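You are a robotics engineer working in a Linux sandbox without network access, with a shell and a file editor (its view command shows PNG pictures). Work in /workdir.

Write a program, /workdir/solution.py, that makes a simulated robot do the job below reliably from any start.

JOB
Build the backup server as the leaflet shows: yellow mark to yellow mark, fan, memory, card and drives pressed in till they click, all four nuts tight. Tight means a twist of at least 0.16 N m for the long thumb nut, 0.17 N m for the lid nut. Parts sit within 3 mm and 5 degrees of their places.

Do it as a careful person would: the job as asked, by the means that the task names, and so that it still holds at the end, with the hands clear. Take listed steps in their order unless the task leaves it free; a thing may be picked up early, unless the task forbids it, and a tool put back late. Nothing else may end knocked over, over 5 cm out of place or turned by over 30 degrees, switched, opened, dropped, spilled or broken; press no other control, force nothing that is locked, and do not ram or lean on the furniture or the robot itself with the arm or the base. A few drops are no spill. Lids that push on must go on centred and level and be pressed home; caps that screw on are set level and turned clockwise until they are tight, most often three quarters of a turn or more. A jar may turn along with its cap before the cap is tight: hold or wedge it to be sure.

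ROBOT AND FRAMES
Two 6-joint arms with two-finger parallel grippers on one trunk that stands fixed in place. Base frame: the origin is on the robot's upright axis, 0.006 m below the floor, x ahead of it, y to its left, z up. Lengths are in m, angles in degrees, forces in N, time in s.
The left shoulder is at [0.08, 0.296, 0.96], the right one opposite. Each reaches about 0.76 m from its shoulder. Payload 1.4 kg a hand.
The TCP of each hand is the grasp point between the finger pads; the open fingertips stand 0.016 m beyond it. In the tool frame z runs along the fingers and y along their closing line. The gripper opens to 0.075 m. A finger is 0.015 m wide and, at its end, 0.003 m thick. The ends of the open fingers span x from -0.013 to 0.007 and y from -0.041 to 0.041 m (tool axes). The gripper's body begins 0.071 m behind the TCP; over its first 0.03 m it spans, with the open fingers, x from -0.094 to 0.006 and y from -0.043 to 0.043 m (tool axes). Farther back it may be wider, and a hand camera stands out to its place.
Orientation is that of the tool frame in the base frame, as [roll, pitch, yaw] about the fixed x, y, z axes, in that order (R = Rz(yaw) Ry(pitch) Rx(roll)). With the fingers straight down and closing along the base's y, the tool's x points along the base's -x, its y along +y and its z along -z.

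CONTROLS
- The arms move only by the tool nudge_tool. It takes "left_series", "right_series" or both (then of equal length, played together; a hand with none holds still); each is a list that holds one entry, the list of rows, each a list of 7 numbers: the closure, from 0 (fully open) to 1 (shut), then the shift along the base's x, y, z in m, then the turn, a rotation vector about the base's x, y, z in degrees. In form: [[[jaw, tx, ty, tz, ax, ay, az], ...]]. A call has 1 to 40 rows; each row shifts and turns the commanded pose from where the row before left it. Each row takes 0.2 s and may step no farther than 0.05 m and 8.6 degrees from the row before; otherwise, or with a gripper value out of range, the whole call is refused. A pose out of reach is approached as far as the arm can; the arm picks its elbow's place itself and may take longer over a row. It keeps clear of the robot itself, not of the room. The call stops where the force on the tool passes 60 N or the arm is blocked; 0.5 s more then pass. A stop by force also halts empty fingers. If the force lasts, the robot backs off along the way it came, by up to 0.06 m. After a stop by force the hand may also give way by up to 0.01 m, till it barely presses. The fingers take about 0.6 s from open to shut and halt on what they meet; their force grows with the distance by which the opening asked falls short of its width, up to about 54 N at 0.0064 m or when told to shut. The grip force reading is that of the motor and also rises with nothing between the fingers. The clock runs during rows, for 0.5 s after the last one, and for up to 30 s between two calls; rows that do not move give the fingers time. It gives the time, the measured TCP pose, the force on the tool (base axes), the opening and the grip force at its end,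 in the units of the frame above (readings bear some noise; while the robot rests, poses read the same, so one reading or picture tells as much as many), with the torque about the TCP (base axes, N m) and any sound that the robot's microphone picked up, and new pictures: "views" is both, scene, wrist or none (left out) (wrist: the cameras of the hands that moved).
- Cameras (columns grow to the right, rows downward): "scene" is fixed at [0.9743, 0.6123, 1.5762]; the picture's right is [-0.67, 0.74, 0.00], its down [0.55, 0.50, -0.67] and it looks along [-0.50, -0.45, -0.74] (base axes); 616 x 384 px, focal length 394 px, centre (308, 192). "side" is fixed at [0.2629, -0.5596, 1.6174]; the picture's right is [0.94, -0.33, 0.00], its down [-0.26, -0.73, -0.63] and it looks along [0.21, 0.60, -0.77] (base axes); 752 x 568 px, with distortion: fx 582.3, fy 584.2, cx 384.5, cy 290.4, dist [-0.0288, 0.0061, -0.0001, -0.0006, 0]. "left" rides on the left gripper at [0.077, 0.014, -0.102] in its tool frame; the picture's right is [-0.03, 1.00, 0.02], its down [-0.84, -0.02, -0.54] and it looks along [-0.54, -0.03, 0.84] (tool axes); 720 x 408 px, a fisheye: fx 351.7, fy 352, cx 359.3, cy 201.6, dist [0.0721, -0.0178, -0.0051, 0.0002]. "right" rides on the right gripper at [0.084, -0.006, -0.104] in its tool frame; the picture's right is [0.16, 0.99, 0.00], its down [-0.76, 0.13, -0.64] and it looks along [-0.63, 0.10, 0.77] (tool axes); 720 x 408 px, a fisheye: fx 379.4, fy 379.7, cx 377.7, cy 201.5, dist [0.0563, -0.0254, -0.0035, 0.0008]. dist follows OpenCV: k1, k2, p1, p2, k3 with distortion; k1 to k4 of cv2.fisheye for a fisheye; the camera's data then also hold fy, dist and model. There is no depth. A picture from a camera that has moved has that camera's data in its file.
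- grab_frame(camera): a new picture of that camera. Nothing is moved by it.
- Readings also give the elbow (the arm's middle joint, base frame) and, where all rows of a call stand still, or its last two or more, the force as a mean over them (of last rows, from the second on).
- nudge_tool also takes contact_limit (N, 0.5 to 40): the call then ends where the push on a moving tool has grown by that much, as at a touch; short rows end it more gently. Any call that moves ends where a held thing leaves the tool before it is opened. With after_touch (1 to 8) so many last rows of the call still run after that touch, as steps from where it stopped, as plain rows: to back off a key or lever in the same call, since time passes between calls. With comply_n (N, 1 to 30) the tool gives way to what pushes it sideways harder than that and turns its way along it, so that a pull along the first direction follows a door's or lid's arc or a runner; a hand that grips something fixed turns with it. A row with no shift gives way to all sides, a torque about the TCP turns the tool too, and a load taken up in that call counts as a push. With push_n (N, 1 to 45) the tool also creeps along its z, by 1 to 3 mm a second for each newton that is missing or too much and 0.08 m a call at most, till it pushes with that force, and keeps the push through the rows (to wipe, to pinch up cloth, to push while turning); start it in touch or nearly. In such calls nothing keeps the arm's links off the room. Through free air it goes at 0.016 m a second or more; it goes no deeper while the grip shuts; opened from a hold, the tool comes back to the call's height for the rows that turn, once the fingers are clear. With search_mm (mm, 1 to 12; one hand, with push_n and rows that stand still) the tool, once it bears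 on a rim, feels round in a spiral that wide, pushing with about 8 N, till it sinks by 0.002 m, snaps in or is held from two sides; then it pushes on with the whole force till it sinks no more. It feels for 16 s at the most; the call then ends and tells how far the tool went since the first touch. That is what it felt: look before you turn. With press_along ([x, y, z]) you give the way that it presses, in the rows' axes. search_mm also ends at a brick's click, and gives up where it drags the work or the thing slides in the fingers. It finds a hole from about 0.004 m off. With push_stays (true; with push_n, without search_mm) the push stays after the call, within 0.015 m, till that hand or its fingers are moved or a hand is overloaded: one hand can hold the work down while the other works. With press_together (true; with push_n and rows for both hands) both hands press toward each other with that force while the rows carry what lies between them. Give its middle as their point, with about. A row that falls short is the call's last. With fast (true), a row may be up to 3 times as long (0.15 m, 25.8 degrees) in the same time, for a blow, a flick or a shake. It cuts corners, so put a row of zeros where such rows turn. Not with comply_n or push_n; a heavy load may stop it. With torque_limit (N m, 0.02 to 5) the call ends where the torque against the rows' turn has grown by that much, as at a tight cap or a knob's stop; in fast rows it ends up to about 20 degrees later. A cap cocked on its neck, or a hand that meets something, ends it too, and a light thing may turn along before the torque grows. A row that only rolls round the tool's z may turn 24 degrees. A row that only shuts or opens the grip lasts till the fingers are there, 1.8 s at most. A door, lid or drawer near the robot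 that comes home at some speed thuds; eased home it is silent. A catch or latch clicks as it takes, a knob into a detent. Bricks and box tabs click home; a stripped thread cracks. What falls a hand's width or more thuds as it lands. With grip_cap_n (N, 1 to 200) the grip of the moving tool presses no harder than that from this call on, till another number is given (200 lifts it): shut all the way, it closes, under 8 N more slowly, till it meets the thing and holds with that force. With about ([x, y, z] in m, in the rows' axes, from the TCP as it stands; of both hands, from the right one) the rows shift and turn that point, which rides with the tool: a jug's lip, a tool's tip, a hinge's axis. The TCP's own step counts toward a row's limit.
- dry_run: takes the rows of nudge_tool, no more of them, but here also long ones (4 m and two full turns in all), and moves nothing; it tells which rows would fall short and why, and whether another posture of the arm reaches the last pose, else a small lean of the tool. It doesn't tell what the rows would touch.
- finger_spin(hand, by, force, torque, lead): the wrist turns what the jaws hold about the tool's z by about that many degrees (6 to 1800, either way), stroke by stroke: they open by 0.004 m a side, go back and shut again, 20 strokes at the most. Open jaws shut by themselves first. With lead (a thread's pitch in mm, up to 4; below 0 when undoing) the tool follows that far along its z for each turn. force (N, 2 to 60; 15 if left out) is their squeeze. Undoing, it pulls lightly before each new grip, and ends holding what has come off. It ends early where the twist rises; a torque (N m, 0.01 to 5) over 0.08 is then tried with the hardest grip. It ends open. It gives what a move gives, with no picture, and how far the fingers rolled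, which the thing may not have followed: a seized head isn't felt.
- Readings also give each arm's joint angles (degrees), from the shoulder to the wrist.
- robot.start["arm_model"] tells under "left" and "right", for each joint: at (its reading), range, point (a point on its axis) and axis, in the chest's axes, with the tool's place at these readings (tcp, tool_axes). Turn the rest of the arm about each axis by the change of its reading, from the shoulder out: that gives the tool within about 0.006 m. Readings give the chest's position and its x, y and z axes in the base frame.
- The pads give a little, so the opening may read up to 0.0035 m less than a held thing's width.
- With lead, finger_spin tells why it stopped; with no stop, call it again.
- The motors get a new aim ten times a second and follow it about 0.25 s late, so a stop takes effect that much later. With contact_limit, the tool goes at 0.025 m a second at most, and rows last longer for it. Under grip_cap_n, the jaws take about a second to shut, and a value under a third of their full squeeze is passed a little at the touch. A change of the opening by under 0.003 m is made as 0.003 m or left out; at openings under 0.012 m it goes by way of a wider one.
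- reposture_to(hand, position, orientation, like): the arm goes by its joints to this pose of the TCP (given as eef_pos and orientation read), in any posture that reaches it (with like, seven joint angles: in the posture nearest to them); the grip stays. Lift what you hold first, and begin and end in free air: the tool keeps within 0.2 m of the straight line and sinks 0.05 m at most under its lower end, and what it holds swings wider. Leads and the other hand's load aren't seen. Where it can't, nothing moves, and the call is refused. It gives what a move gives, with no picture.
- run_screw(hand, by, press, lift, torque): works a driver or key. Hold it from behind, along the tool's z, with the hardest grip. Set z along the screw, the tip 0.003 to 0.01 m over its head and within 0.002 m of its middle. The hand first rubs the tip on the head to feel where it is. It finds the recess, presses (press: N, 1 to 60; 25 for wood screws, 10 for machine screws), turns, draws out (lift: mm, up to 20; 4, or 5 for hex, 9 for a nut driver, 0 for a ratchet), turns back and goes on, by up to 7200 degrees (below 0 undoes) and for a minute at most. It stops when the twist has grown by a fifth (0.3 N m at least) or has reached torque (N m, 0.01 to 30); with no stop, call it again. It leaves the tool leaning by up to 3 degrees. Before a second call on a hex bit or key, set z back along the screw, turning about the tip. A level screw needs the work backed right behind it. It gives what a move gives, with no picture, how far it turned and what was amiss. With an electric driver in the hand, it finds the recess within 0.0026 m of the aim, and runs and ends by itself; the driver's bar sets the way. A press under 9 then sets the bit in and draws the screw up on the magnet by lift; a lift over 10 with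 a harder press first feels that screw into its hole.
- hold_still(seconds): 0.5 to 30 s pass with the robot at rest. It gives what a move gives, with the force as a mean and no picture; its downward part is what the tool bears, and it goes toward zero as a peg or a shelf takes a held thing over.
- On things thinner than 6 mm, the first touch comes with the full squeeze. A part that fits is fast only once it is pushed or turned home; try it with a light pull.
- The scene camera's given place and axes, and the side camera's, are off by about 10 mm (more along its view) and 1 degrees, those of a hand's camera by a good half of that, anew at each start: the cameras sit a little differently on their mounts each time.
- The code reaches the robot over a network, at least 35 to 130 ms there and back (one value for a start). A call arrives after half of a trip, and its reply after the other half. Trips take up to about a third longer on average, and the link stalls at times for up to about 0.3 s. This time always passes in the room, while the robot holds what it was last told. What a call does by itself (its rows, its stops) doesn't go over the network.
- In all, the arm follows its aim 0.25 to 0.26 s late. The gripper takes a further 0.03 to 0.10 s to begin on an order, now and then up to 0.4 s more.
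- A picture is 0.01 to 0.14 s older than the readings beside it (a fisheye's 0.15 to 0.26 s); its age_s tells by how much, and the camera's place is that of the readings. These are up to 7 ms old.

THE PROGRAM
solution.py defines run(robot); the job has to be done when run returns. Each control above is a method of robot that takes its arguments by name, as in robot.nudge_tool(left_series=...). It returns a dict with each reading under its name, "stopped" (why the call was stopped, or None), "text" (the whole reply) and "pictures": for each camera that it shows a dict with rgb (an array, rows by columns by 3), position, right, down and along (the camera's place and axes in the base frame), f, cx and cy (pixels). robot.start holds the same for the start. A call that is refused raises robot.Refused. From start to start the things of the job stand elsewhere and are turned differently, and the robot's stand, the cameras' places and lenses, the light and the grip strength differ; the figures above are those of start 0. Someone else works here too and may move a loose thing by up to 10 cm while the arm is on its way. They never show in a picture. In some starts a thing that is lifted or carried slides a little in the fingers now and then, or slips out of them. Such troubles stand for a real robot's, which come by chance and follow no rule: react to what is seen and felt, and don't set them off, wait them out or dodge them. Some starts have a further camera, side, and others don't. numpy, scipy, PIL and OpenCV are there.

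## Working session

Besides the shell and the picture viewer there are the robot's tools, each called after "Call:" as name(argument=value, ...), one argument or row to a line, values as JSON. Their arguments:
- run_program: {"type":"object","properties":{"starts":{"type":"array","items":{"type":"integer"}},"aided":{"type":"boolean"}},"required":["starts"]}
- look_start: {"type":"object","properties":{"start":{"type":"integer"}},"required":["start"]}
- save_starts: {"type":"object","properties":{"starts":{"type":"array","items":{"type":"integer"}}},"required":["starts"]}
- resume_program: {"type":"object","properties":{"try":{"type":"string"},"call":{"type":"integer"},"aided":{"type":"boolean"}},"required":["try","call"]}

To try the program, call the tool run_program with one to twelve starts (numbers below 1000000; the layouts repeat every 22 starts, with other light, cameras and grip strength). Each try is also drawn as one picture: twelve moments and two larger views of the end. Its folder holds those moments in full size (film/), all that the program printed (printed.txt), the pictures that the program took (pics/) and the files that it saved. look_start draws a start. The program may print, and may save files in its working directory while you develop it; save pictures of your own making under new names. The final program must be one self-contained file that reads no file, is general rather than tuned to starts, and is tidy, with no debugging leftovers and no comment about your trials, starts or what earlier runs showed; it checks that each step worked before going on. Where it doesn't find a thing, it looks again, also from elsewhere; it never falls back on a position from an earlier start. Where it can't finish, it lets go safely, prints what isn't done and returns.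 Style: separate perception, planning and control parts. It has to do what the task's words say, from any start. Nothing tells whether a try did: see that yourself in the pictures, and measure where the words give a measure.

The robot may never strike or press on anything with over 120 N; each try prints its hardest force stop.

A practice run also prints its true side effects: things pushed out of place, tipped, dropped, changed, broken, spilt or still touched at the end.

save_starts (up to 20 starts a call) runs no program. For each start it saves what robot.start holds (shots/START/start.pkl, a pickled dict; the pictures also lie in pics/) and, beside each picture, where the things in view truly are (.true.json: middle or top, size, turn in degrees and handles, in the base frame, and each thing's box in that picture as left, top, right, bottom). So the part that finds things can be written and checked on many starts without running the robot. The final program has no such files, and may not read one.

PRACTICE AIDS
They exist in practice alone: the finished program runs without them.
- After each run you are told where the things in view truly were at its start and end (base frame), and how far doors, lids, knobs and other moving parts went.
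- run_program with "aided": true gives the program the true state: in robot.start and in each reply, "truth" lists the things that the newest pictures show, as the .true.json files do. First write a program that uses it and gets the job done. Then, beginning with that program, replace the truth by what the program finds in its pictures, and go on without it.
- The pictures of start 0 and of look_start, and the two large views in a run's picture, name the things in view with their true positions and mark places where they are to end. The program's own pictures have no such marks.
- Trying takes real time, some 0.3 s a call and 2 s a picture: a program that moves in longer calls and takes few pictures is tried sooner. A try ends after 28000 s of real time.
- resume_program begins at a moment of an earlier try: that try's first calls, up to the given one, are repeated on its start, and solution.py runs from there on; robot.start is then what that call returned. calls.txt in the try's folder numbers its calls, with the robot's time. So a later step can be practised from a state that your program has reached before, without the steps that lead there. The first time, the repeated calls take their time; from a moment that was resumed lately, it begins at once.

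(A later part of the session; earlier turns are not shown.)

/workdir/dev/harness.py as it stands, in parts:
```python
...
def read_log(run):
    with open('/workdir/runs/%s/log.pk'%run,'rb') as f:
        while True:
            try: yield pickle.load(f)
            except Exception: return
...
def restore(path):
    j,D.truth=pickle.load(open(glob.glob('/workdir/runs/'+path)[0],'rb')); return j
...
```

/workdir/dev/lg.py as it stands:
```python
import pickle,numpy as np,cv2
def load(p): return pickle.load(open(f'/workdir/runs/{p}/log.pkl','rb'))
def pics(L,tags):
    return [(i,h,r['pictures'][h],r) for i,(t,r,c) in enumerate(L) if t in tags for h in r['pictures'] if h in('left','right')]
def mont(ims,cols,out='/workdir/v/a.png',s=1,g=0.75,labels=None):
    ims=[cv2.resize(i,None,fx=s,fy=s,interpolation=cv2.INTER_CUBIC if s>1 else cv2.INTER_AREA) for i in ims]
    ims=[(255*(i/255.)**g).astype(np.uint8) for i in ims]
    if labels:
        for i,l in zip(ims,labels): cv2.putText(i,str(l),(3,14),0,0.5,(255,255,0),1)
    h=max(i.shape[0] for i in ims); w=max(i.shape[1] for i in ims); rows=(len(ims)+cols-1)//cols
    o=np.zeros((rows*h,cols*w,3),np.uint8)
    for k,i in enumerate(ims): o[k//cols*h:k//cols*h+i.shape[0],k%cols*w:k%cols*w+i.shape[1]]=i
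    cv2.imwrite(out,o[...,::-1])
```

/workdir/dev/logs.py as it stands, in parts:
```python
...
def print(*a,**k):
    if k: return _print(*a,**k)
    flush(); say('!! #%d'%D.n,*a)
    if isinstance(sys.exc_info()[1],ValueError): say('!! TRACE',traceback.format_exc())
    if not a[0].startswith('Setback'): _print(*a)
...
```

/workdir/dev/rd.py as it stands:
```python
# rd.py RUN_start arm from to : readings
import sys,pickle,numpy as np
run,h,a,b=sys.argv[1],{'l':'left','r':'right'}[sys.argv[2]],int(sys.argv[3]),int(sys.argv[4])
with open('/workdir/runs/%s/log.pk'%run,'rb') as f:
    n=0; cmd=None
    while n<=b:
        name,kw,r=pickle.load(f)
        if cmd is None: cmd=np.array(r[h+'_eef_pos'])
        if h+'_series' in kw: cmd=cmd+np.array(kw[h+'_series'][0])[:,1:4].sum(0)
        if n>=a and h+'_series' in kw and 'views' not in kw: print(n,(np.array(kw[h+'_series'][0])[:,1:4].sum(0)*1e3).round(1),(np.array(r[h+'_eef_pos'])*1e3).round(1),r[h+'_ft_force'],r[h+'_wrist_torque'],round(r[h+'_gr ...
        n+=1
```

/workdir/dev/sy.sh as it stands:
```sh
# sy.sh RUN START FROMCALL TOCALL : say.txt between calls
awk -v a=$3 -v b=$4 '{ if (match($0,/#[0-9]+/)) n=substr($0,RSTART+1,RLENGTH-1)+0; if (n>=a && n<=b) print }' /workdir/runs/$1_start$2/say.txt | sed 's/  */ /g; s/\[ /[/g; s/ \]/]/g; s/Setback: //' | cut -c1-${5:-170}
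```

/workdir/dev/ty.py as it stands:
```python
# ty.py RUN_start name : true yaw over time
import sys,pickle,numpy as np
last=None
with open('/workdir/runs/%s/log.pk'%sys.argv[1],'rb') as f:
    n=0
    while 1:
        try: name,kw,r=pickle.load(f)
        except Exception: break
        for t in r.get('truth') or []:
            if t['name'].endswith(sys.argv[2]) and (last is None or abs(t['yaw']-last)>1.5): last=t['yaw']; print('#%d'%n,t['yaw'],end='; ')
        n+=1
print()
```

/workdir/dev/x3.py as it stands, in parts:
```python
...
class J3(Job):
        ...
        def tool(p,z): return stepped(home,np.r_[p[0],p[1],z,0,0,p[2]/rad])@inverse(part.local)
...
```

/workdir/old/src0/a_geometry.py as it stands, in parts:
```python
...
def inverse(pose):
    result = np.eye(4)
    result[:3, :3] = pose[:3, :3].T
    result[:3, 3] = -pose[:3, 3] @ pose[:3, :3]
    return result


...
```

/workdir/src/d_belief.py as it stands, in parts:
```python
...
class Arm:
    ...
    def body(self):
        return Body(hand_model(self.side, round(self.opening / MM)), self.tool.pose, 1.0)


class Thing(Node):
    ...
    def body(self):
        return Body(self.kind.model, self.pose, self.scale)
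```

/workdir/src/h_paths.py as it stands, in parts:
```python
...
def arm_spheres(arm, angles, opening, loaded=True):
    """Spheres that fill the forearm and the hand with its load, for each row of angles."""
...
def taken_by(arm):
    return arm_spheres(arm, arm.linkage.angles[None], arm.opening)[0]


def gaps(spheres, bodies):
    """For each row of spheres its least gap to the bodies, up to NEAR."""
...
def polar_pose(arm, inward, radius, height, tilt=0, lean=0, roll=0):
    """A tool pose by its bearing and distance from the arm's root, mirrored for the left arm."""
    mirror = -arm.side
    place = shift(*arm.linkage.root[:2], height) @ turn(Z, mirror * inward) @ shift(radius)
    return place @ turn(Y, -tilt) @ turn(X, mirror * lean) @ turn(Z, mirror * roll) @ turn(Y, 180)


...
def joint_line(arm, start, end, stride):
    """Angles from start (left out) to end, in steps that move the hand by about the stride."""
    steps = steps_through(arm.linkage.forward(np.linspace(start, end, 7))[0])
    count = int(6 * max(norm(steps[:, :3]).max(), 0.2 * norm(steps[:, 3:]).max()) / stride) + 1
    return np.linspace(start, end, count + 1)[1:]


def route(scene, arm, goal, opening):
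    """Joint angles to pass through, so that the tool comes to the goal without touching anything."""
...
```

```bash
cd /workdir/dev; sed -i "s/abs(t\['yaw'\]-last)>1.5): last=t\['yaw'\]; print('#%d'%n,t\['yaw'\]/abs(t[K]-last)>1.5): last=t[K]; print('#%d'%n,t[K]/; s/^last=None/last=None; K=(sys.argv+['yaw'])[3]/" ty.py; python ty.py 018_start88 card tilt; python ty.py 018_start88 frame;  sh sy.sh 018 88 860 892 | cut -c1-200;  sh sy.sh 018 88 1025 1060 | cut -c1-200; python rd.py 018_start89 l 390 396; sed -n '/^def parts_board_solids/,/^DRIVE/p' ../src/b_*.py
```

```text
#0 1; #863 11; 
#0 -67.0; #63 -90.0; #296 -92.0; #316 -96.0; #446 -100.0; #457 -115.0; #463 -117.0; #464 -119.0; #465 -125.0; #466 -132.0; #467 -144.0; #468 -157.0; #473 -160.0; #474 -162.0; #475 -166.0; #476 -174.0; #477 178.0; #478 164.0; #646 131.0; #647 129.0; #881 157.0; 
 #861 look r:frame 0.58/157 d1.8 l:frame 0.59/195 d0.2 l:sink 0.74/154 d2.0 r:sink 0.75/110 d0.9 r:card 0.92/226 d0.7 l:card 0.77/250 d1.0
* => card est 0.3 0.7 0.6 true [0.9 0.8 0.8 0. 1.] click True
== checkpoint p7 call 861 t 1468.8 cpu 180
 step return_board 
== checkpoint preturn_board call 861 t 1468.8 cpu 180
 step bring_frame 
 #865 look l:frame 0.59/265 d2.4
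 #867 look r:frame 0.70/162 d1.9
 #889 look r:frame 0.65/181 d3.1 l:frame 0.64/272 d2.4
* slid #891 frame [0.39 0.12 127.38] [0.4 0.12 157.38] off [0. 2. -1.]
== checkpoint pbring_frame call 891 t 1529.7 cpu 184
 step bring_board 
 #1025 look r:frame 0.73/130 d0.8 l:frame 0.64/214 d0.2 r:sink 0.67/120 d0.5 l:sink 0.72/57 d0.2 l:drive 0.82/259 d1.3 r:drive 0.87/122 d0.9
* => drive est 0.3 1.0 0.2 true [0.2 0.6 0.2 -179. 0.] click True
== checkpoint p9 call 1025 t 1713.4 cpu 203
* STEP 5 memory module
 vantage True el 50 d 0.29 apart 79 cpu 0.1
 #1027 look l:frame 0.59/197 d3.4 l:sink 0.74/144 d1.8 l:modul 0.52/179 d1.1
* => modul est 0.4 0.4 2.7 true [-0.4 -0.8 1.1 0. 2.] click True
== checkpoint p5 call 1027 t 1717.8 cpu 204
* STEP 6 memory module
 vantage True el 34 d 0.24 apart 104 cpu 0.4
 #1029 look l:frame 0.62/180 d2.5 l:sink 0.84/96 d1.0 l:modul 0.95/109 d0.4
* => modul est 0.2 0.1 0.6 true [0.2 -0.4 1.1 0. 0.] click True
== checkpoint p6 call 1029 t 1725.4 cpu 204
* STEP 7 network card
 vantage True el 51 d 0.25 apart 86 cpu 0.4
 #1031 look l:frame 0.51/172 d2.9 l:sink 0.58/122 d0.4 l:card 0.67/223 d0.6
* => card est 0.3 0.7 10.8 true [-5. -0.6 0.8 0. 11.] click True
!! #1032 the left arm cannot reach that far.
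!! #1035 the left arm cannot reach that far.
* survey #1056 scale 0.921
== checkpoint survey call 1056 t 1795.6 cpu 213
!! #1057 the left arm cannot reach that far.
!! #1059 the left arm cannot reach that far.
== checkpoint p7 call 1061 t 1809.1 cpu 213
 step return_board 
390 [-0.3  1.7  0.9] [395.8 -23.2 809.4] [-4.1, 2.0, -0.2] [-0.06, -0.02, 0.02] 36.0
391 [ 1.8 -1.7  2.9] [397.7 -24.3 809.9] [-1.6, 0.3, 1.1] [0.07, 0.1, 0.04] 36.0
392 [0. 0. 0.] [397.5 -24.5 810.1] [0.6, -1.0, 0.2] [-0.11, -0.15, 0.03] 15.7
393 [-0.5  0.6 36.3] [387.3 -15.4 818.5] [-6.0, 5.8, -10.8] [-0.07, 0.15, 0.01] 15.7
395 [ 0.9 -7.9 -5.6] [400.1 -17.6 815.9] [-4.8, 5.8, -9.2] [-0.02, -0.35, 0.23] 15.7
def parts_board_solids():
    solids = [box(120, 150, (0, 8), WOOD), box((-95, -73), (-117, -95), (8, 16), WOOD, plain=True)]
    racks = (-40, 45, 1.2, 6), (0, 45, 1.2, 6), (40, 12, 1.3, 8), (82, 35, 5.4, 20), (124, 35, 5.4, 20)
    for (y, span, gap, height), a, b in pairs(racks, SIDES, SIDES):
        x = -35 + a * span
        solids.append(box((x - 4, x + 4), (y + b * gap, y + b * (gap + 4.3)), (8, 8 + height), WOOD, plain=True))
    return solids


ANY_TURN = range(0, 360, 20)
FRAME = Kind('server frame', frame_solids(), spacing=2.5,
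             pinches=[((a * 120, b * 88, 72), 10, turn(Z, yaw)[:3, 0], [10])
                      for a, b, yaw in pairs(SIDES, SIDES, range(0, 180, 30))])
PARTS_BOARD = Kind('parts board', parts_board_solids(), (0, 180), [((-84, -106, 13), 22, line, [4.5]) for line in (X, Y)], 4)
LID_BOARD = Kind('lid board', [box(110, 160, (0, 8.3), WOOD)], (0, 180), spacing=4)
PROCESSOR = Kind('processor', [box(18.75, 18.75, (0.8, 2.6), GREEN), box(15, 15, (2.6, 4.3), GREEN),
                               box(15, 15, (4.3, 4.4), WHITE), corner_mark(-15, -15, 12.2, 4.4)],
                 pinches=[((0, 0, 2), 37.5, line, [3]) for line in (X, Y)], spacing=1.5)
SINK = Kind('heat sink', sink_solids(), (0, 180), [((0, 0, 14), 56, Y, [9, 5]), ((0, 0, 16), 56, X, [7], 1),
                                                   *(((a * 42, 0, 2), 22, Y, [1], 4) for a in SIDES)])
THUMB_NUT = Kind('long thumb nut', [cylinder(0, 0, 7.9, (0, 1.9), RED), cylinder(0, 0, 5.3, (1.9, 29), RED),
                                    cylinder(0, 0, 8.9, (29, 41.7), RED)],
                 ANY_TURN, [((0, 0, 35), 18, Y, [7]), ((0, 0, 15.5), 10.5, Y, [5], 0.5)], spacing=1.2)
FAN = Kind('processor fan', fan_solids(), (0, 90, 180, 270),
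           [((x, 0, 9), 50, Y, [5, 2], abs(x) / 8) for x in (0, -16, 16)], spacing=1.5)
MEMORY = Kind('memory module', [box(66.5, 0.75, (0, 9), GOLD), box((-52, 66.3), 3.15, (9, 33), BLUE),
                                box((-66.3, -52), 3.15, (9, 33), YELLOW)],
              pinches=[*(((x, 0, 22), 6.5, Y, [9], abs(x) / 30) for x in (0, -24, 24, -54, 54)), ((0, 0, 16.5), 33, Z, [2], 3)])
CARD = Kind('network card', [box(0.8, 20, (0, 10.5), GOLD), box(0.8, (-24, 40.1), (10.5, 55.1), GREEN),
                             box(6, (-12, 22), (26.4, 53), BLACK), box(6.9, (-40.1, -24), (16.1, 55), YELLOW)],
            pinches=[((0, 2, 44), 12, X, [11]), ((0, -33, 36), 14, X, [6], 1.5), ((0, -33, 35.5), 39, Z, [4], 2)],
            spacing=1.5)
DRIVE = Kind('backup drive', [box(4.75, 50.2, (0, 70), GREY), box(4.85, 35.2, (27.8, 53.3), WHITE),
```

```bash
cd /workdir; cat src/h_*.py src/i_*.py
```

```text
# =============================================================================
# Planning: room for the hands, and ways between poses
# =============================================================================

class Setback(Exception):
    """A step has not worked, or can't be done as things stand."""


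NEAR = 0.025
TRUNK = box((-200, 125), 240, (0, 1050), ROOM)
LEFT_WALL = box((-200, 900), (680, 800), (0, 1500), ROOM)
OFF_LIMITS = Body(Model([TRUNK, LEFT_WALL], spacing=500), np.eye(4), 1.0)


@lru_cache(maxsize=None)
def hand_spheres(arm, opening, swelling=0.04):
    """Spheres (x, y, z, radius) that fill the hand at an opening in mm, swollen away from the fingertips."""
    edges = hand_model(arm.side, opening).points / MM
    tips = edges[:, 2] > -8
    rows = [(*point, 0) for point in np.vstack([thinned(edges[tips], 5), thinned(edges[~tips], 12)])]
    filling = ((-5, 3, -5, 3), (-6, 5, -20, 5), (-22, 3, -20, 3), (-5, 9, -36, 8), (-22, 6, -36, 5),
               (-38, 4, -40, 3), (-4, 13, -54, 11), (-20, 13, -56, 9), (-3, 12, -71, 12))
    rows += [(x, a * (y + opening / 2), z, radius) for (x, y, z, radius), a in pairs(filling, SIDES)]
    rows += [(x, y, -82, 12) for x, y in pairs(np.linspace(-85, -2, 6), np.linspace(-34, 34, 5))]
    rows += [(-44, 0, z, radius) for z, radius in ((-120, 48), (-165, 42), (-200, 42))]
    lens = carry(arm.camera.local, [(a * 0.012, 0, -0.014) for a in SIDES]) / MM
    rows += [(*point, 22) for point in lens] + [(x, 0, -120, 20) for x in (20, 50)]
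    rows = np.array(rows) * MM
    rows[:, 3] += swelling * np.minimum(FINGER_REACH - rows[:, 2], 0.1)
    return rows


def placed(spheres, poses):
    """The spheres carried to each of the poses."""
    result = np.empty((len(poses),) + spheres.shape, np.float32)
    result[..., :3], result[..., 3] = carry(poses, spheres[:, :3]), spheres[:, 3]
    return result


def skin_spheres(thing, pose=np.eye(4)):
    return np.pad(carry(pose, thing.kind.model.skin * thing.scale), ((0, 0), (0, 1)))


def arm_spheres(arm, angles, opening, loaded=True):
    """Spheres that fill the forearm and the hand with its load, for each row of angles."""
    poses, joints = arm.linkage.truly(angles)
    elbow, wrist, flange = joints[2:5, 0]
    links = np.stack([*np.linspace(elbow, wrist, 6), (wrist + flange) / 2, flange - 0.07 * joints[4, 1]], 1)
    spheres = [hand_spheres(arm, round(opening / MM))] + ([skin_spheres(arm.load, arm.load.local)] if arm.load and loaded else [])
    return np.hstack([placed(np.vstack(spheres), poses), np.insert(links, 3, [0.045] * 6 + [0.058, 0.042], axis=2)])


def taken_by(arm):
    return arm_spheres(arm, arm.linkage.angles[None], arm.opening)[0]


def gaps(spheres, bodies):
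    """For each row of spheres its least gap to the bodies, up to NEAR."""
    flat = spheres.reshape(-1, 4)
    result = np.full(len(flat), NEAR)
    bottoms = flat[:, 2] - flat[:, 3]
    for model, pose, scale in bodies:
        corners = carry(pose, model.corners * scale)
        low, high = corners.min(0) - NEAR, corners.max(0) + NEAR
        near = np.flatnonzero(bottoms < high[2])
        x, y, _, radii = flat[near].T
        near = near[(x + radii > low[0]) & (x - radii < high[0]) & (y + radii > low[1]) & (y - radii < high[1])]
        if len(near):
            radii = flat[near, 3]
            apart = model.distance(carry(inverse(pose), flat[near, :3]) / scale, (NEAR + radii.max()) / scale)
            result[near] = np.minimum(result[near], apart * scale - radii)
    return result.reshape(spheres.shape[:2]).min(1)


def sphere_gaps(rows, others):
    """For each row of spheres its least gap to those of the other arm, up to NEAR; thick parts count as thicker."""
    def close_to(spheres, group):
        low, high = (group[:, :3] - group[:, 3:]).min(0), (group[:, :3] + group[:, 3:]).max(0)
        return spheres[(np.maximum(low - spheres[:, :3], spheres[:, :3] - high) < spheres[:, 3:] + NEAR).all(1)]

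    result, others = np.full(len(rows), NEAR), others * (1, 1, 1, 1.35)
    for index, row in enumerate(rows * (1, 1, 1, 1.35)):
        mine, theirs = close_to(row, others)[:, None], close_to(others, row)
        result[index] = (norm(mine[..., :3] - theirs[:, :3]) - mine[..., 3] - theirs[:, 3]).min(initial=NEAR)
    return result


def hand_gaps(arm, poses, openings, bodies, swelling=0.04):
    """The least gap between the hand and the bodies at each pose, with its opening."""
    openings = np.broadcast_to(np.round(np.minimum(openings, FULL_OPENING) / MM).astype(int), len(poses))
    result = np.zeros(len(poses))
    for opening in np.unique(openings):
        chosen = np.flatnonzero(openings == opening)
        for batch in np.array_split(chosen, 1 + len(chosen) // 400):
            result[batch] = gaps(placed(hand_spheres(arm, opening, swelling), poses[batch]), bodies)
    return result


def strain(arm, poses, reserve=0.5):
    """A cost that grows near the joints' limits; it is infinite where less than the reserve is left."""
    angles = arm.linkage.angles_for(poses)
    slack = np.minimum(angles - JOINT_LOW, JOINT_HIGH - angles) / (2, 3, 3, 2, 3, 3)
    stretch = 1 - np.cos(np.radians(np.maximum(angles[..., 2], 0) / 2)) / np.cos(np.radians(JOINT_LOW[2] / 2))
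    slack[..., 2] = np.minimum(slack[..., 2], stretch * (UPPER_ARM + FOREARM) / (5 * MM))
    return np.where(slack.min(-1) >= reserve, 4 * np.exp(-0.55 * np.maximum(slack, 0)).sum(-1), np.inf)


def outward(arm, point):
    """The level direction from the arm's root to a point."""
    return unit((point - arm.linkage.root) * (1, 1, 0))


def polar_pose(arm, inward, radius, height, tilt=0, lean=0, roll=0):
    """A tool pose by its bearing and distance from the arm's root, mirrored for the left arm."""
    mirror = -arm.side
    place = shift(*arm.linkage.root[:2], height) @ turn(Z, mirror * inward) @ shift(radius)
    return place @ turn(Y, -tilt) @ turn(X, mirror * lean) @ turn(Z, mirror * roll) @ turn(Y, 180)


def raised(arm, pose, height, reserve=1.0):
    """The pose that much higher, tilted or drawn in as little as the arm needs to get there."""
    away = outward(arm, pose[:3, 3])
    choices = sorted(pairs((0, 6, -6, 12, -12, 20, -20, 35), (0, 0.015, 0.04, 0.09)), key=lambda c: abs(c[0]) + 400 * c[1])
    for tilt, pull in choices:
        result = shift(*Z * height - away * pull) @ turned_about(pose, pose[:3, 3], np.cross(away, Z), tilt)
        if np.isfinite(strain(arm, result, reserve)):
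            return result
    return pose


def joint_line(arm, start, end, stride):
    """Angles from start (left out) to end, in steps that move the hand by about the stride."""
    steps = steps_through(arm.linkage.forward(np.linspace(start, end, 7))[0])
    count = int(6 * max(norm(steps[:, :3]).max(), 0.2 * norm(steps[:, 3:]).max()) / stride) + 1
    return np.linspace(start, end, count + 1)[1:]


def route(scene, arm, goal, opening):
    """Joint angles to pass through, so that the tool comes to the goal without touching anything."""
    if not np.isfinite(strain(arm, goal, 0)):
        raise Setback(f'the {arm.name} arm cannot reach that far')
    neighbour, opening = taken_by(scene.other(arm)), max(opening, arm.opening)
    bodies = scene.bodies(without=[arm.load]) + [OFF_LIMITS]
    heights = 0.03, 0.06, 0.1, 0.15, 0.21
    sides = [[end] + [raised(arm, end, height) for height in heights] for end in (arm.linkage.pose, goal)]
    stops = arm.linkage.angles_for(np.array(sides[0] + sides[1]))
    first, last = 0, len(sides[0])
    stops[first] = arm.linkage.angles
    drawn_in = (stops[first] + stops[last]) / 2
    drawn_in[1:4] = arm.linkage.angles_for(polar_pose(arm, 0, 0.28, 0.98))[1:4]
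    stops = np.vstack([stops, drawn_in])
    places = arm.linkage.truly(stops)[0][:, :3, 3]

    def room(angles):
        spheres = arm_spheres(arm, angles, opening)
        return np.minimum(gaps(spheres, bodies), sphere_gaps(spheres, neighbour))

    at_ends = room(stops[[first, last]])

    @lru_cache(maxsize=None)
    def shortfall(a, b):
        if a == b:
            return 0.0
        angles = joint_line(arm, stops[a], stops[b], 0.018)
        from_ends = norm(arm.linkage.truly(angles)[0][:, None, :3, 3] - places[[first, last]])
        return (np.minimum(0.02, (at_ends + 0.2 * from_ends).min(1) - 2 * MM) - room(angles)).max()

    ways = [(first, a, via, b, last) for a, b in pairs(range(last), range(last, 2 * last)) for via in (a, 2 * last)]
    ways.sort(key=lambda way: scene.varied(10 * norm(np.diff(places[list(way)], axis=0)).sum()))
    for allowance in 0, 0.005, 0.011:
        for way in ways:
            if all(shortfall(way[k], way[k + 1]) <= allowance for k in (0, 3, 1, 2)):
                return stops[list(dict.fromkeys(way))]
    raise Setback(f'the {arm.name} arm finds no free way')


def outposts(thing):
    """A few points just outside a thing's corners."""
    model = thing.kind.model
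    corners = thinned(model.corners, model.radius / 2) * thing.scale
    return carry(shift(z=2 * MM) @ thing.pose, corners + 2 * MM * unit(corners - model.middle * Z) * (1, 1, 0))


def vantages(scene, arm, points):
    """Tool poses, best first, from which the arm's camera sees the points and the server, from another side than the other's."""
    other, middle = scene.other(arm), points.mean(0)
    bearings = turn(Z, range(0, 360, 20))[:, None] @ turn(Y, (112, 125, 140)) @ turn(Z, -90)
    eyes = (shift(*middle) @ bearings.reshape(-1, 1, 4, 4) @ [shift(z=-d) for d in (0.2, 0.245, 0.285, 0.33)]).reshape(-1, 4, 4)
    cameras = eyes[:, None] @ (turn(Z, range(0, 360, 30))[:, None] @ turn(X, (-20, -11, -2))).reshape(-1, 4, 4)
    bodies, to_cameras = scene.bodies(without=[arm.load]), inverse(cameras)

    def seen(point):
        blockers = [body._replace(pose=shift(*-point) @ body.pose) for body in bodies + [other.body()]]
        right, down, _ = np.moveaxis(unit(carry(to_cameras, [point])[..., 0, :]), -1, 0)
        above_fingers = (down > -0.48) & (down < 0.05) & (abs(right) < 0.72)
        return above_fingers & np.isinf(cast(blockers, unit(eyes[:, :3, 3] - point))[0])[:, None]

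    shares = [np.mean([seen(point) for point in group], 0) for group in (points, np.vstack(list(map(outposts, scene.landmarks()))))]
    alike = eyes[:, :3, 2] @ unit(middle - other.camera.pose[:3, 3])
    costs = scene.varied(2 * np.square(alike) + 15 * norm(eyes[:, :3, 3] - middle))[:, None]
    tools = cameras.reshape(-1, 4, 4) @ inverse(arm.camera.local)
    costs = (costs - 2 * np.log(shares[0] + 0.05) - 1.5 * np.log(shares[1] + 0.05)).ravel() + 0.3 * strain(arm, tools, 1)
    neighbour = taken_by(other) + (0, 0, -0.02, 0.02)
    order = np.argsort(costs)[:np.isfinite(costs).sum()]
    for batch in np.array_split(order, 1 + len(order) // 40):
        spheres = arm_spheres(arm, arm.linkage.angles_for(tools[batch]), FULL_OPENING)
        for index in np.flatnonzero(gaps(spheres, bodies + [OFF_LIMITS]) > 0.02):
            if sphere_gaps(spheres[index][None], neighbour)[0] > 0.02:
                yield tools[batch[index]]


# =============================================================================
# Planning: grasps
# =============================================================================

# Tool poses in a thing's axes, the widths between the fingers, and how much worse than the best each is.
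Grasps = namedtuple('Grasps', 'poses widths costs')
Hold = namedtuple('Hold', 'arm pose width')
APPROACH = 0.035
PICK_SPREAD, RELEASE_SPREAD = 0.016, 0.007
THIN = MEMORY, CARD
ON_EDGE = *THIN, DRIVE


@lru_cache(maxsize=None)
def grasps_of(arm, kind, scale):
    """All the ways in which the hand can close on a kind of thing."""
    rows = []
    for (middle, width, line, bites, cost), sign, lean in pairs(kind.pinches, SIDES, range(-180, 180, 10)):
        along = turn(line, lean)[:3, :3] @ (-X if line is Z else -Z)
        for rank, bite in enumerate(bites):
            pose = shift(*np.array(middle) * scale * MM + along * (bite * MM - FINGER_REACH))
            pose[:3, :3] = np.array([np.cross(sign * line, along), sign * line, along]).T
            if sign > 0 or not kind.round:
                rows.append((pose, width * scale * MM, cost + 0.5 * rank))
    poses, widths, costs = map(np.array, zip(*rows))
    body = [Body(kind.model, np.eye(4), scale)]
    free = hand_gaps(arm, poses, widths + 3 * MM, body) > -0.5 * MM
    for back in 0.5 * APPROACH, APPROACH:
        free &= hand_gaps(arm, poses @ shift(z=-back), widths + PICK_SPREAD, body) > 0
    return Grasps(poses[free], widths[free], costs[free])


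def crowding_costs(arm, poses, costs, openings, bodies, squeeze=0.0):
    """The costs of tool poses (any array of them), raised by how little room there is to come to them."""
    openings, costs = np.broadcast_to(openings, poses.shape[:-2]), costs + np.zeros(poses.shape[:-2])
    for back in 0, 0.7 * APPROACH:
        left = np.isfinite(costs)
        costs[left] += np.where(hand_gaps(arm, poses[left] @ shift(z=-back), openings[left], bodies) > -squeeze, 0, np.inf)
    left = np.isfinite(costs)
    costs[left] += np.logaddexp(0, -hand_gaps(arm, poses[left], openings[left], bodies, 0.16) / (2.5 * MM))
    return costs


def holding_costs(arm, poses, openings, bodies, rise, squeeze=0.0):
    """How awkward tool poses are to come to, to close or open at, and to rise from."""
    costs = strain(arm, poses) + 0.3 * (strain(arm, poses @ shift(z=-APPROACH), 0.2) + strain(arm, shift(z=rise) @ poses, 0.2))
    return crowding_costs(arm, poses, costs, openings, bodies + [OFF_LIMITS], squeeze)


def slant(poses):
    """How far the fingers are from pointing straight down, in degrees."""
    return np.degrees(np.arccos(np.clip(-poses[..., 2, 2], -1, 1)))


def grasps_for(arm, thing):
    return grasps_of(arm, thing.kind, round(thing.scale * 50) / 50)


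def present_hold(arm):
    return Hold(arm, inverse(arm.load.local), arm.opening + 2 * MM)


def twins_of(thing):
    """The turns that leave a thing as it is; a round one's begin where its y is level."""
    up = thing.pose[2, :3]
    return thing.kind.twins @ turn(Z, heading(up) if thing.kind.round else 0)


def squared(kind, local):
    """The pose, in the tool's axes, that a part takes when the pads close on it at a slant."""
    faces = local[:3, :3] * np.sign(local[1, :3])
    face = unit(Y - local[1, 2] * local[:3, 2]) if kind.round else faces[:, faces[1].argmax()]
    pinched = PADS if abs(face @ local[:3, 2]) > 0.7 else PADS - face * ((PADS - local[:3, 3]) @ face)
    return shift(y=-pinched[1]) @ turned_about(local, pinched, unit(np.cross(face, Y)), angle_between(face, Y))


def opening_for(width):
    return np.minimum(1.15 * width + PICK_SPREAD, FULL_OPENING)


def pick_costs(scene, arm, part, without=()):
    """For each grasp the cost of taking the part from where it lies, and the tool's pose in the part's axes.

    Where the arm cannot come square to the part, it may come tipped or turned a little: the part then gives."""
    grasps, bodies = grasps_for(arm, part), scene.bodies(without=[part, *without])
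    costs, poses = np.full(len(grasps.costs), np.inf), grasps.poses.copy()
    pads = part.pose @ twins_of(part)[:, None] @ grasps.poses @ shift(*PADS)
    stiffness = 2.5 if part.kind in ON_EDGE else 0.7
    skews = sorted((stiffness * ((tip / 8) ** 2 + (twist / 9) ** 2), tip, twist) for tip, twist in pairs(range(-24, 25, 8), range(-24, 25, 12)))
    for extra, tip, twist in skews:
        if costs.min() > extra + 2:
            trials = turn(Z, twist) @ pads @ turn(X, tip)
            trials[..., 3] = pads[..., 3]
            trials = trials @ shift(*-PADS)
            found = holding_costs(arm, trials, opening_for(grasps.widths), bodies, 0.035) + np.square(slant(trials) / 60) + extra
            better = found.min(0) < costs
            costs[better], poses[better] = found.min(0)[better], inverse(part.pose) @ trials[found.argmin(0), range(len(costs))][better]
    return scene.varied(costs + grasps.costs), poses


def leverage_costs(seat, poses):
    """How much worse a part goes into its seat with each grasp than with one straight over its middle."""
    off_centre = norm(carry(poses, [FINGERTIPS])[:, 0, :2])
    below_rim = np.maximum(seat.depth - carry(poses, BLADE_CORNERS)[..., 2].min(1) / MM, 0)
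    pressing = (off_centre / 0.024) ** (4 if seat.kind in THIN else 2) + np.square(below_rim)
    return np.square(slant(poses) / 18) + seat.clicks * pressing


def seat_costs(scene, arm, part, seat, poses, widths):
    """For each twin of the part and each grasp the cost of putting the part into the seat."""
    tools = scene.seat_pose(seat) @ part.kind.twins[:, None] @ poses
    costs = holding_costs(arm, tools, widths + RELEASE_SPREAD, scene.bodies(without=[part]), (seat.depth + 15) * MM, 3 * MM)
    return costs + leverage_costs(seat, poses)


def widest_stroke(scene, nut, seat):
    """The hold on a nut, and the falling angles about its stud, with which a hand can turn it farthest at a go."""
    bodies, pinch = scene.bodies(without=[nut]), nut.kind.pinches[0]
    angles, options = np.arange(720, 0, -15), []
    for arm, lean in pairs(scene.arms, (0, 8, 16, 25, 34)):
        tips = (pinch.middle[2] * scene.scale - pinch.bites[0]) * MM
        hold = Hold(arm, shift(z=tips) @ turn(Y, 180 - lean) @ shift(z=-FINGER_REACH), pinch.width * scene.scale * MM)
        poses = scene.seat_pose(seat) @ turn(Z, angles) @ hold.pose
        costs, own = holding_costs(arm, poses, hold.width + PICK_SPREAD, bodies, 0.01), scene.varied(lean / 8)
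        for first, last in itertools.combinations(range(len(angles)), 2):
            options.append((own + costs[first:last + 1].sum() / 3 - (last - first), hold, angles[first:last + 1]))
    cost, hold, angles = cheapest(options)
    if not np.isfinite(cost):
        raise Setback(f'no hand can turn the {nut.kind.name}')
    return hold, angles


def touch_on(scene, part, seat, aside=np.zeros(3)):
    """The hold in which shut fingertips stand best on the top of a part, crosswise if it is narrow."""
    top = shift(*aside + part.kind.model.corners[:, 2].max() * scene.scale * Z)
    poses = top @ turn(Z, range(0, 360, 15))[:, None] @ turn(Y, range(150, 211, 10)) @ shift(z=-FINGER_REACH)
    poses, bodies = poses.reshape(-1, 4, 4), scene.bodies(without=[part])
    costs = np.array([holding_costs(arm, part.pose @ poses, 0.0, bodies, 0.02) for arm in scene.arms])
    costs += np.square(slant(poses) / 12) + 2 * np.square(poses[:, :3, 0] @ unit(np.array(seat.slot, float)))
    if not np.isfinite(costs.min()):
        raise Setback(f'no hand gets to the top of the {part.kind.name}')
    side, index = np.unravel_index(costs.argmin(), costs.shape)
    return Hold(scene.arms[side], poses[index], 0.0)
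```

```bash
cd /workdir; cat src/j_*.py
```

```text
# =============================================================================
# Planning: a part's way to its seat, by way of the table or the other hand if need be
# =============================================================================

DETOUR = 6.0
SEAT, STAND, LAY, HAND_OVER = 'seat', 'stand', 'lay', 'hand over'
# The cost of the whole way, the hold it begins with, what is done first, and with which twin, resting pose or hold.
Move = namedtuple('Move', 'cost hold action target')
DETOURS = {STAND: (SINK, FAN, LID, THUMB_NUT, LID_NUT), LAY: (THUMB_NUT, LID_NUT), HAND_OVER: (PROCESSOR, SINK, FAN, *ON_EDGE)}
AROUND_HAND = np.moveaxis(np.mgrid[-160:170:6, -110:110:6, -290:80:6], 0, -1).astype(np.float32) * MM


def reach_costs(arm, places):
    """How awkward it is to take hold of something at each of these places from above."""
    tilts = np.arange(0, 60, 8)
    poses = turn(Z, heading((places - arm.linkage.root).T))[:, None] @ turn(Y, 180 - tilts)
    poses[..., :3, 3] = places[:, None] + 0.04 * Z
    return (strain(arm, poses) + np.square(tilts / 16)).min(1)


def resting_poses(scene, part, giver, takers, bodies, lie):
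    """Poses in which the giver can leave a part in the open for one of the takers, and how cramped each is."""
    def disc(radius):
        return cv2.getStructuringElement(cv2.MORPH_ELLIPSE, (2 * int(radius / CELL) + 1,) * 2)

    heights, outline = ground(bodies, CHART + scene.table.pose[:3, 3]), carry(lie, part.kind.model.skin) * (1, 1, 0)
    level = cv2.morphologyEx(heights, cv2.MORPH_GRADIENT, disc(min(outline.max(0)[:2].min(), 0.05) + 0.02)) < 1.5 * MM
    server = [thing.body() for thing in (scene.frame, scene.lid) if thing.found and thing is not part]
    floor = (heights < scene.table.pose[2, 3] + 0.01) & (ground(server, CHART) == 0) & (scene.overhang(CHART) < 0)
    if scene.lid.parent is scene.frame:
        floor |= abs(heights - scene.lid.pose[2, 3]) < 6 * MM
    aside, boards = CHART @ scene.edge[:3, 1], [thing.middle @ scene.edge[:3, 1] for thing in scene.things[:3] if thing.found]
    cells = 3 * np.argwhere((level & floor & (aside > min(boards) - 0.1) & (aside < max(boards) + 0.1))[::3, ::3])
    places = (CHART + heights[..., None] * Z)[tuple(cells.T)]
    turns = turn(Z, range(0, 360, 15))
    feet = places[:, None, None] + carry(turns, thinned(outline, 0.012))
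    under = np.ravel_multi_index(np.rint((feet - CHART[0, 0]) / CELL).astype(int).T[:2], heights.shape, 'clip').T
    costs = np.exp(np.minimum(scene.overhang(feet).max(-1) / 0.012 + 3, 9))
    for margin, weight in (0.01, 3000), (0.028, 80), (0.055, 25):
        costs += weight * np.maximum(cv2.dilate(heights, disc(margin)).ravel()[under].max(-1) - places[:, 2:] - MM, 0)
    taking = np.min([reach_costs(arm, places) + grasps.costs.min() for arm, grasps in takers.items()], 0)
    chosen = []
    for index in np.argsort(costs.min(1) + taking + 0.4 * reach_costs(giver, places))[:400]:
        if len(chosen) < 10 and all(norm(places[index] - places[other]) > 0.035 for other in chosen):
            chosen.append(index)
    if not chosen:
        raise Setback(f'there is no room to set the {part.kind.name} down')
    poses = np.array([shift(*places[index]) for index in chosen])[:, None] @ turns @ lie
    return poses.reshape(-1, 4, 4), costs[chosen].ravel()


def set_down_costs(scene, arm, part, poses, widths, takers, bodies, lie=np.eye(4)):
    """For each grasp the least cost of leaving the part for one of the takers' grasps, and the resting pose for that."""
    rests, costs = resting_poses(scene, part, arm, takers, bodies, lie)
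    taking = []
    for taker, (grasps, spans, onward) in takers.items():
        onward = onward + np.square(slant(lie @ grasps) / 60)
        best = np.argsort(onward)[:16]
        taking.append(onward[best] + holding_costs(taker, rests[:, None] @ grasps[best], opening_for(spans[best]), bodies, 0.035))
    costs = scene.varied(costs + np.hstack(taking).min(1))
    rests, costs = (array[costs <= costs.min() + 12] for array in (rests, costs))
    costs = costs[:, None] + holding_costs(arm, rests[:, None] @ poses, widths + PICK_SPREAD, bodies, 0.025, MM)
    return costs.min(0) + np.square(slant(lie @ poses) / 40), rests[costs.argmin(0)]


def grasps_all_round(arm, part):
    """The grasps on a part; those on a round one from four sides."""
    (poses, widths, costs), sides = grasps_for(arm, part), turn(Z, range(0, 360, 90 if part.kind.round else 360))
    return Grasps((sides[:, None] @ poses).reshape(-1, 4, 4), *np.tile([widths, costs], len(sides)))


@lru_cache(maxsize=None)
def room_round(arm):
    """The gap to the half-open hand, at each point of a grid in the tool's axes."""
    room = np.ones(AROUND_HAND.shape[:3], np.float32)
    for sphere in hand_spheres(arm, 24).astype(np.float32):
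        room = np.minimum(room, norm(AROUND_HAND - sphere[:3]) - 1.35 * sphere[3])
    return room


def meeting_poses(scene):
    """Poses, turned every way, that a part may have between the two hands."""
    random, poses = np.random.default_rng(0), np.tile(np.eye(4), (6000, 1, 1))
    poses[:, :3, :3] = Rotation.from_quat(random.standard_normal((len(poses), 4))).as_matrix()
    poses[:, :3, 3] = random.uniform((0.3, -0.1, 0.17), (0.48, 0.1, 0.26), (len(poses), 3))
    return scene.table.pose @ poses


def meeting_ease(scene, arm, poses):
    """How easily (0 to 1) the arm holds a part, for each grasp and each meeting pose."""
    meetings = meeting_poses(scene)
    costs = [strain(arm, meetings @ pose) + 0.3 * strain(arm, meetings @ (pose @ shift(z=-APPROACH))) for pose in poses]
    return np.exp(-0.6 * np.float32(costs))


def meeting_pose(scene, giving, taking):
    """Where a part can best pass from one hold to the other, if anywhere."""
    holds, bodies = (giving, taking), scene.bodies(without=[giving.arm.load]) + [OFF_LIMITS]
    ease = np.prod([meeting_ease(scene, hold.arm, [hold.pose])[0] for hold in holds], 0)
    for pose in meeting_poses(scene)[np.argsort(-ease)[:min(np.count_nonzero(ease), 60)]]:
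        a, b = (arm_spheres(arm, arm.linkage.angles_for(pose @ grasp @ [shift(), shift(z=-APPROACH)]), opening_for(width), False)
                for arm, grasp, width in holds)
        if gaps(np.hstack([a, b]), bodies).min() > 0.02 and sphere_gaps(a, b[0]).min() > 0:
            return pose
    return None


class Itinerary:
    """What it costs to get a part into a seat from any grasp: at once, by setting it down, or by handing it over."""

    def __init__(self, scene, part, seat):
        self.scene, self.part, self.seat = scene, part, seat
        self.grasps, self.direct = {arm: grasps_all_round(arm, part) for arm in scene.arms}, {}
        for arm in scene.arms:
            poses, widths, costs = grasps_for(arm, part)
            self.direct[arm] = np.resize(self.seating(arm, poses, widths)[0] + costs, len(self.grasps[arm].costs))
        self.least = min(costs.min() for costs in self.direct.values())

    def seating(self, arm, poses, widths):
        """For each grasp the cost of seating the part with it, and the twin of the seat for that."""
        costs = seat_costs(self.scene, arm, self.part, self.seat, poses, widths)
        return costs.min(0), self.part.kind.twins[costs.argmin(0)]

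    @cached_property
    def ease(self):
        return {arm: meeting_ease(self.scene, arm, grasps.poses) for arm, grasps in self.grasps.items()}

    def handovers(self, arm, poses, ease):
        """The cost of passing the part from each of these grasps to each of the other hand's."""
        other, rows = self.scene.other(arm), []
        for pose in poses:
            spheres = placed(hand_spheres(other, 24), inverse(pose) @ self.grasps[other].poses)
            cells = np.moveaxis(spheres[..., :3] - AROUND_HAND[0, 0, 0], -1, 0) / (6 * MM)
            rows.append((map_coordinates(room_round(arm), cells, order=1, cval=1) - 1.35 * spheres[..., 3]).min(1))
        choice = ease @ self.ease[other].T
        costs = DETOUR + 8 * np.exp(-np.array(rows) / (7 * MM)) + 1 / (choice + 0.01)
        return np.where((np.array(rows) > 3 * MM) & (choice > 0.1), costs, np.inf)

    @cached_property
    def relayed(self):
        """For each grasp the cost of getting to the seat with up to two handovers."""
        left, right = self.scene.arms
        links, costs = self.handovers(left, self.grasps[left].poses, self.ease[left]), self.direct
        for _ in range(2):
            onward = {left: (links + costs[right]).min(1), right: (links.T + costs[left]).min(1)}
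            costs = {arm: np.minimum(self.direct[arm], self.grasps[arm].costs + onward[arm]) for arm in onward}
        return costs

    def handing_over(self, arm, poses, widths):
        """For each grasp the cost of getting to the seat by way of the other hand, and that hand's hold."""
        other = self.scene.other(arm)
        costs = self.handovers(arm, poses, meeting_ease(self.scene, arm, poses)) + self.relayed[other]
        return costs.min(1), [Hold(other, self.grasps[other].poses[k], self.grasps[other].widths[k]) for k in costs.argmin(1)]

    def standing(self, arm, poses, widths):
        """For each grasp the cost of getting to the seat by standing the part somewhere, and the resting pose."""
        takers = {taker: grasps._replace(costs=self.direct[taker] + DETOUR) for taker, grasps in self.grasps.items()}
        return set_down_costs(self.scene, arm, self.part, poses, widths, takers, self.scene.bodies(without=[self.part]))

    def laying(self, arm, poses, widths):
        """The same for a nut that is first laid on its side, so that it can be taken at a slant and then stood up."""
        part, onward = self.part, self.least + 2 * DETOUR + 4
        takers = {taker: grasps._replace(costs=np.where(abs(slant(grasps.poses) - 45) < 6, grasps.costs + onward, np.inf))
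                  for taker, grasps in self.grasps.items()}
        radius, _, length = part.kind.model.corners.max(0) * part.scale
        lie, spins = shift(-length / 2, 0, radius) @ turn(Y, 90), turn(Z, -heading(poses[:, :3, 2].T))
        costs, rests = set_down_costs(self.scene, arm, part, spins @ poses, widths, takers, self.scene.bodies(without=[part]), lie)
        return costs, rests @ spins

    def moves(self, action, arm, grasps):
        """The moves of one sort from these grasps, the best first."""
        poses, widths, costs = grasps
        held = inverse([squared(self.part.kind, local) for local in inverse(poses)])
        onward = {SEAT: self.seating, STAND: self.standing, LAY: self.laying, HAND_OVER: self.handing_over}[action]
        further, targets = onward(arm, held, widths)
        for k in np.argsort(costs + further)[:min(np.isfinite(costs + further).sum(), 12)]:
            if action != HAND_OVER or meeting_pose(self.scene, Hold(arm, held[k], widths[k]), targets[k]) is not None:
                yield Move(costs[k] + further[k], Hold(arm, poses[k], widths[k]), action, targets[k])

    def best_move(self, starts):
        """The best first move from any of these grasps, given for each arm."""
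        moves = [Move(np.inf, None, None, None)]
        floor = self.least + min((grasps.costs.min() for grasps in starts.values()), default=np.inf)
        for (action, detours), arm in pairs(((SEAT, 0), (STAND, 1.2), (HAND_OVER, 2), (LAY, 3)), starts):
            if cheapest(moves).cost > floor + detours * DETOUR and (action == SEAT or self.part.kind in DETOURS[action]):
                moves += itertools.islice(self.moves(action, arm, starts[arm]), 1)
        return cheapest(moves)

    def best_hold(self):
        """The hold that is best in the seat itself."""
        arm = min(self.direct, key=lambda arm: self.direct[arm].min())
        best = self.scene.varied(self.direct[arm]).argmin()
        return Hold(arm, self.grasps[arm].poses[best], self.grasps[arm].widths[best])

    def from_rest(self):
        starts = {}
        for arm in self.scene.arms:
            costs, poses = pick_costs(self.scene, arm, self.part)
            able = np.isfinite(costs)
            if able.any():
                starts[arm] = Grasps(poses[able], grasps_for(arm, self.part).widths[able], costs[able])
        return self.best_move(starts)

    def from_hold(self, hold):
        return self.best_move({hold.arm: Grasps(hold.pose[None], np.array([hold.width]), np.zeros(1))})
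```

```bash
cd /workdir/dev; python rd.py 018_start88 r 856 865; echo; python rd.py 018_start88 l 856 865; cat e2.py; cat > q1.py <<'E'
from e2 import *
j=restore('018_start88/ck_p7_861*'); sc=j.scene
card=[p for p in sc.parts if p.kind is CARD][0]
for a in sc.arms:
    print(a.name,'tool in card',(inverse(card.pose)@a.tool.pose)[:3].round(3),a.opening, gaps(taken_by(a)[None],[card.body()]))
    st=route(sc,a,polar_pose(a,-35,.25,.99),0)
    an=np.vstack([st[0]]+[joint_line(a,p,q,.01) for p,q in zip(st,st[1:])])
    print(len(st),(gaps(arm_spheres(a,an,a.opening),[card.body()])*1e3).round()[:25])
E
python q1.py
```

```text
856 [-0.3 -0.9  4.1] [445.5  59.2 808.9] [-1.5, -2.8, 1.0] [-0.02, -0.04, -0.02] 10.1
858 [ 0.3  1.2 -3.5] [445.4  59.4 808.6] [-3.0, -5.2, 3.5] [0.15, -0.06, 0.02] 10.1
859 [0. 0. 0.] [438.8  54.8 797.4] [0.3, 0.2, 1.8] [-0.02, -0.08, -0.03] 19.1
860 [-20.6 -16.5  22.5] [415.5  38.8 813.9] [2.3, 3.0, -1.0] [0.0, -0.04, 0.03] 19.1
863 [-154.7 -487.6  160.1] [ 261.9 -449.2  976.7] [3.0, -1.6, 0.5] [-0.01, -0.03, -0.04] 19.1

862 [-193.4  265.9  135.9] [258.9 446.  991. ] [2.1, 1.1, 1.9] [-0.01, -0.02, 0.04] 75.0
864 [ 128.7 -175.8 -121.1] [382.8 272.  869.3] [-4.6, 0.5, -0.1] [-0.01, -0.01, -0.05] 41.0
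import sys,glob,os,time; sys.path.insert(0,'/workdir/dev')
os.environ.setdefault('OPENBLAS_NUM_THREADS','1')
from lg import *
cv2.setNumThreads(1)
for _f in sorted(glob.glob('/workdir/src/*.py')): exec(compile(open(_f).read(),_f,'exec'))
np.set_printoptions(precision=2,suppress=True,linewidth=200)
exec(open('/workdir/dev/aid.py').read())
exec(compile(open('/workdir/dev/harness.py').read(),'harness.py','exec'))
SURV=sorted((int(d.split('start')[1])%22,d.split('/')[-1]) for d in glob.glob('/workdir/runs/00[67]_start*'))
left tool in card [[-0.46  0.69 -0.56  0.1 ]
 [ 0.24  0.7   0.67 -0.09]
 [ 0.85  0.18 -0.49  0.1 ]] 0.075 [0.03]
2 [25. 25. 25. 25. 25. 25. 25. 25. 25. 25. 25. 25. 25. 25. 25. 25. 25. 25. 25. 25. 25. 25. 25. 25. 25.]
right tool in card [[-0.01  1.    0.01  0.  ]
 [ 0.91  0.02 -0.42  0.04]
 [-0.42  0.   -0.91  0.05]] 0.0191 [0.]
2 [ 4.  4.  2. 12. 21. 25. 25. 25. 25. 25. 25. 25. 25. 25. 25. 25. 25. 25. 25. 25. 25. 25. 25. 25. 25.]
```

```bash
cd /workdir/dev; python rd.py 018_start88 r 838 857; sh sy.sh 018 88 838 860 330 | grep -v look; python - <<'E'
from e2 import *
for k,(nm,kw,r) in enumerate(read_log('018_start88')):
    if k==859: print(r['text']); print([x for x in r]); break
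E
grep -h -o 'hand out of reach[^/]*' ../runs/018_*/say.txt | sed 's/[0-9.]\+/N/g' | sort | uniq -c | sort -rn | head
```

```text
839 [ 0.7  0.  -5.5] [449.2  58.8 819.2] [0.0, 0.7, 2.2] [-0.09, 0.06, -0.07] 10.1
840 [ -8.7  -8.9 -10.6] [446.9  57.6 816.2] [-5.8, -5.0, 0.1] [0.11, -0.1, 0.01] 10.1
841 [ 3.7 -0.2 -1.3] [447.7  57.  816.2] [-2.8, -1.0, 1.5] [0.05, -0.02, -0.06] 10.1
842 [-6.   7.7  0.1] [445.5  59.4 816. ] [-0.5, -1.6, 3.6] [0.04, 0.01, 0.03] 10.1
843 [  5.3 -11.9  -2.4] [447.7  56.3 815.6] [1.2, 2.7, 2.9] [0.04, 0.01, -0.05] 10.1
844 [-0.7 12.5  3.2] [446.2  59.1 816. ] [-2.9, -3.6, 1.5] [-0.01, -0.04, 0.04] 10.1
845 [ -6.5 -14.1  -6.2] [446.7  57.2 815.8] [3.4, 2.8, 3.7] [0.01, 0.08, 0.05] 10.1
846 [13.1 10.1  7.5] [448.2  56.6 815.7] [-4.0, -1.7, 2.8] [0.07, -0.06, -0.04] 10.1
847 [-20.   -1.7  -7.8] [445.   59.3 815.7] [1.4, -0.8, 2.4] [0.0, -0.09, 0.06] 10.1
848 [ -8.4 -11.2 -19.6] [444.3  59.1 814.1] [0.5, -0.2, 6.0] [-0.05, -0.05, 0.02] 10.1
849 [ 1.6 -6.4 -2.7] [445.4  57.5 813.8] [1.4, 1.1, 7.2] [0.04, -0.04, 0.04] 10.1
850 [2.  5.8 2.3] [445.8  57.5 813.9] [0.6, 0.7, 7.2] [0.03, 0.0, 0.04] 10.1
852 [-15.6 -16.2 -20.3] [444.9  56.9 812.7] [-0.4, 0.6, 10.7] [0.09, -0.06, 0.04] 10.1
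853 [-34.6 -32.5 -37.8] [441.8  55.8 808. ] [-0.6, 1.0, 19.7] [-0.05, 0.04, 0.04] 10.1
854 [-37.4 -33.8 -29.2] [437.4  54.2 798.9] [-0.6, -0.2, 27.6] [0.27, -0.11, 0.05] 10.1
855 [-37.1 -33.9 -20.5] [445.5  58.9 808.3] [-1.5, -2.8, 4.9] [-0.44, 0.51, -0.2] 10.1
856 [-0.3 -0.9  4.1] [445.5  59.2 808.9] [-1.5, -2.8, 1.0] [-0.02, -0.04, -0.02] 10.1
 was [0.1 -0.3 10.7] est [-0.2 0.6 10.8 0.4 0.2 -0.3] true [0.2 -0.1 11.6 -1. 0.]
 strokes 11 z 7.7 7.5 7.2 6.8 7.4 7.0 7.2 7.0 5.4 5.1 5.2
 was [1.4 1.2 5.2] est [0.8 0.5 6.7 -0.5 0.1 0.] true [1.6 1.6 7.3 0. 1.]
 press -12.0 [-0.8 -0.3 -0.9 -0. 0.2 0.1] [-0.4 0.6 10.7]
 press -22.0 [-3.3 -1.9 -5.6 -0.4 0.9 0.2] [-0.6 1. 19.7]
 press -32.0 [-7. -4.3 -14.6 -1.2 2.1 0.6] [-0.6 -0.2 27.6]
 #855 nudge_tool stopped in row 7 (right hand): the arm was blocked; the commanded pose is now the measured one | heard: snap
 pressed #856 True 
 was [0.8 -0.7 0.8] est [0.1 0.2 0.8 -0.5 0.4 0.1] true [0.9 0.8 0.8 0. 0.]
t: 1466.3
left_eef_pos: [0.4496, 0.181, 0.855]
left_orientation: [156.7, -57.3, -77.9]
left_ft_force: [-0.4, 0.9, 0.6]
left_mean force: [-0.2, -0.19, -0.28]
left_wrist_torque: [0.02, -0.04, 0.02]
left_grip_width: 0.075
left_gripper_force: 0.0
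left_joint angles: [-5.9, 59.6, 0.0, 75.3, 77.2, 35.8, 66.6]
left_elbow: [0.3059, 0.325, 1.0938]
right_eef_pos: [0.4388, 0.0548, 0.7974]
right_orientation: [-177.6, 29.7, -138.0]
right_ft_force: [0.3, 0.2, 1.8]
right_mean force: [-1.25, -1.92, 1.17]
right_wrist_torque: [-0.02, -0.08, -0.03]
right_grip_width: 0.0191
right_gripper_force: 0.1
right_joint angles: [44.1, 46.9, 0.0, 83.3, 20.1, 93.5, 1.8]
right_elbow: [0.2131, -0.1521, 1.1399]
right joints allow a turn about the tool's z of: [120.0, -120.0]
chest position: [0.0002, 0.0001, 0.96]
chest axes: [[1.0, 0.0, 0.0], [0.0, 1.0, 0.0], [0.0, 0.0, 1.0]]
stops so far: 2
['stopped', 'text', 't', 'left_eef_pos', 'left_orientation', 'left_ft_force', 'left_mean force', 'left_wrist_torque', 'left_grip_width', 'left_gripper_force', 'left_joint angles', 'left_elbow', 'right_eef_pos', 'right_orientation', 'right_ft_force', 'right_mean force', 'right_wrist_torque', 'right_grip_width', 'right_gripper_force', 'right_joint angles', 'right_elbow', "right joints allow a turn about the tool's z of", 'chest position', 'chest axes', 'stops so far', 'truth', 'pictures']
     11 hand out of reach, approached as far as the arm can: row N (row N: the arm would meet the robot's body; short by N m and N degrees)
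      1 hand out of reach, approached as far as the arm can: row N (row N: the arm would meet the other arm; short by N m and N degrees)
      1 hand out of reach, approached as far as the arm can: row N (row N: joint N at its end (N is at the shoulder); short by N m and N degrees)
```

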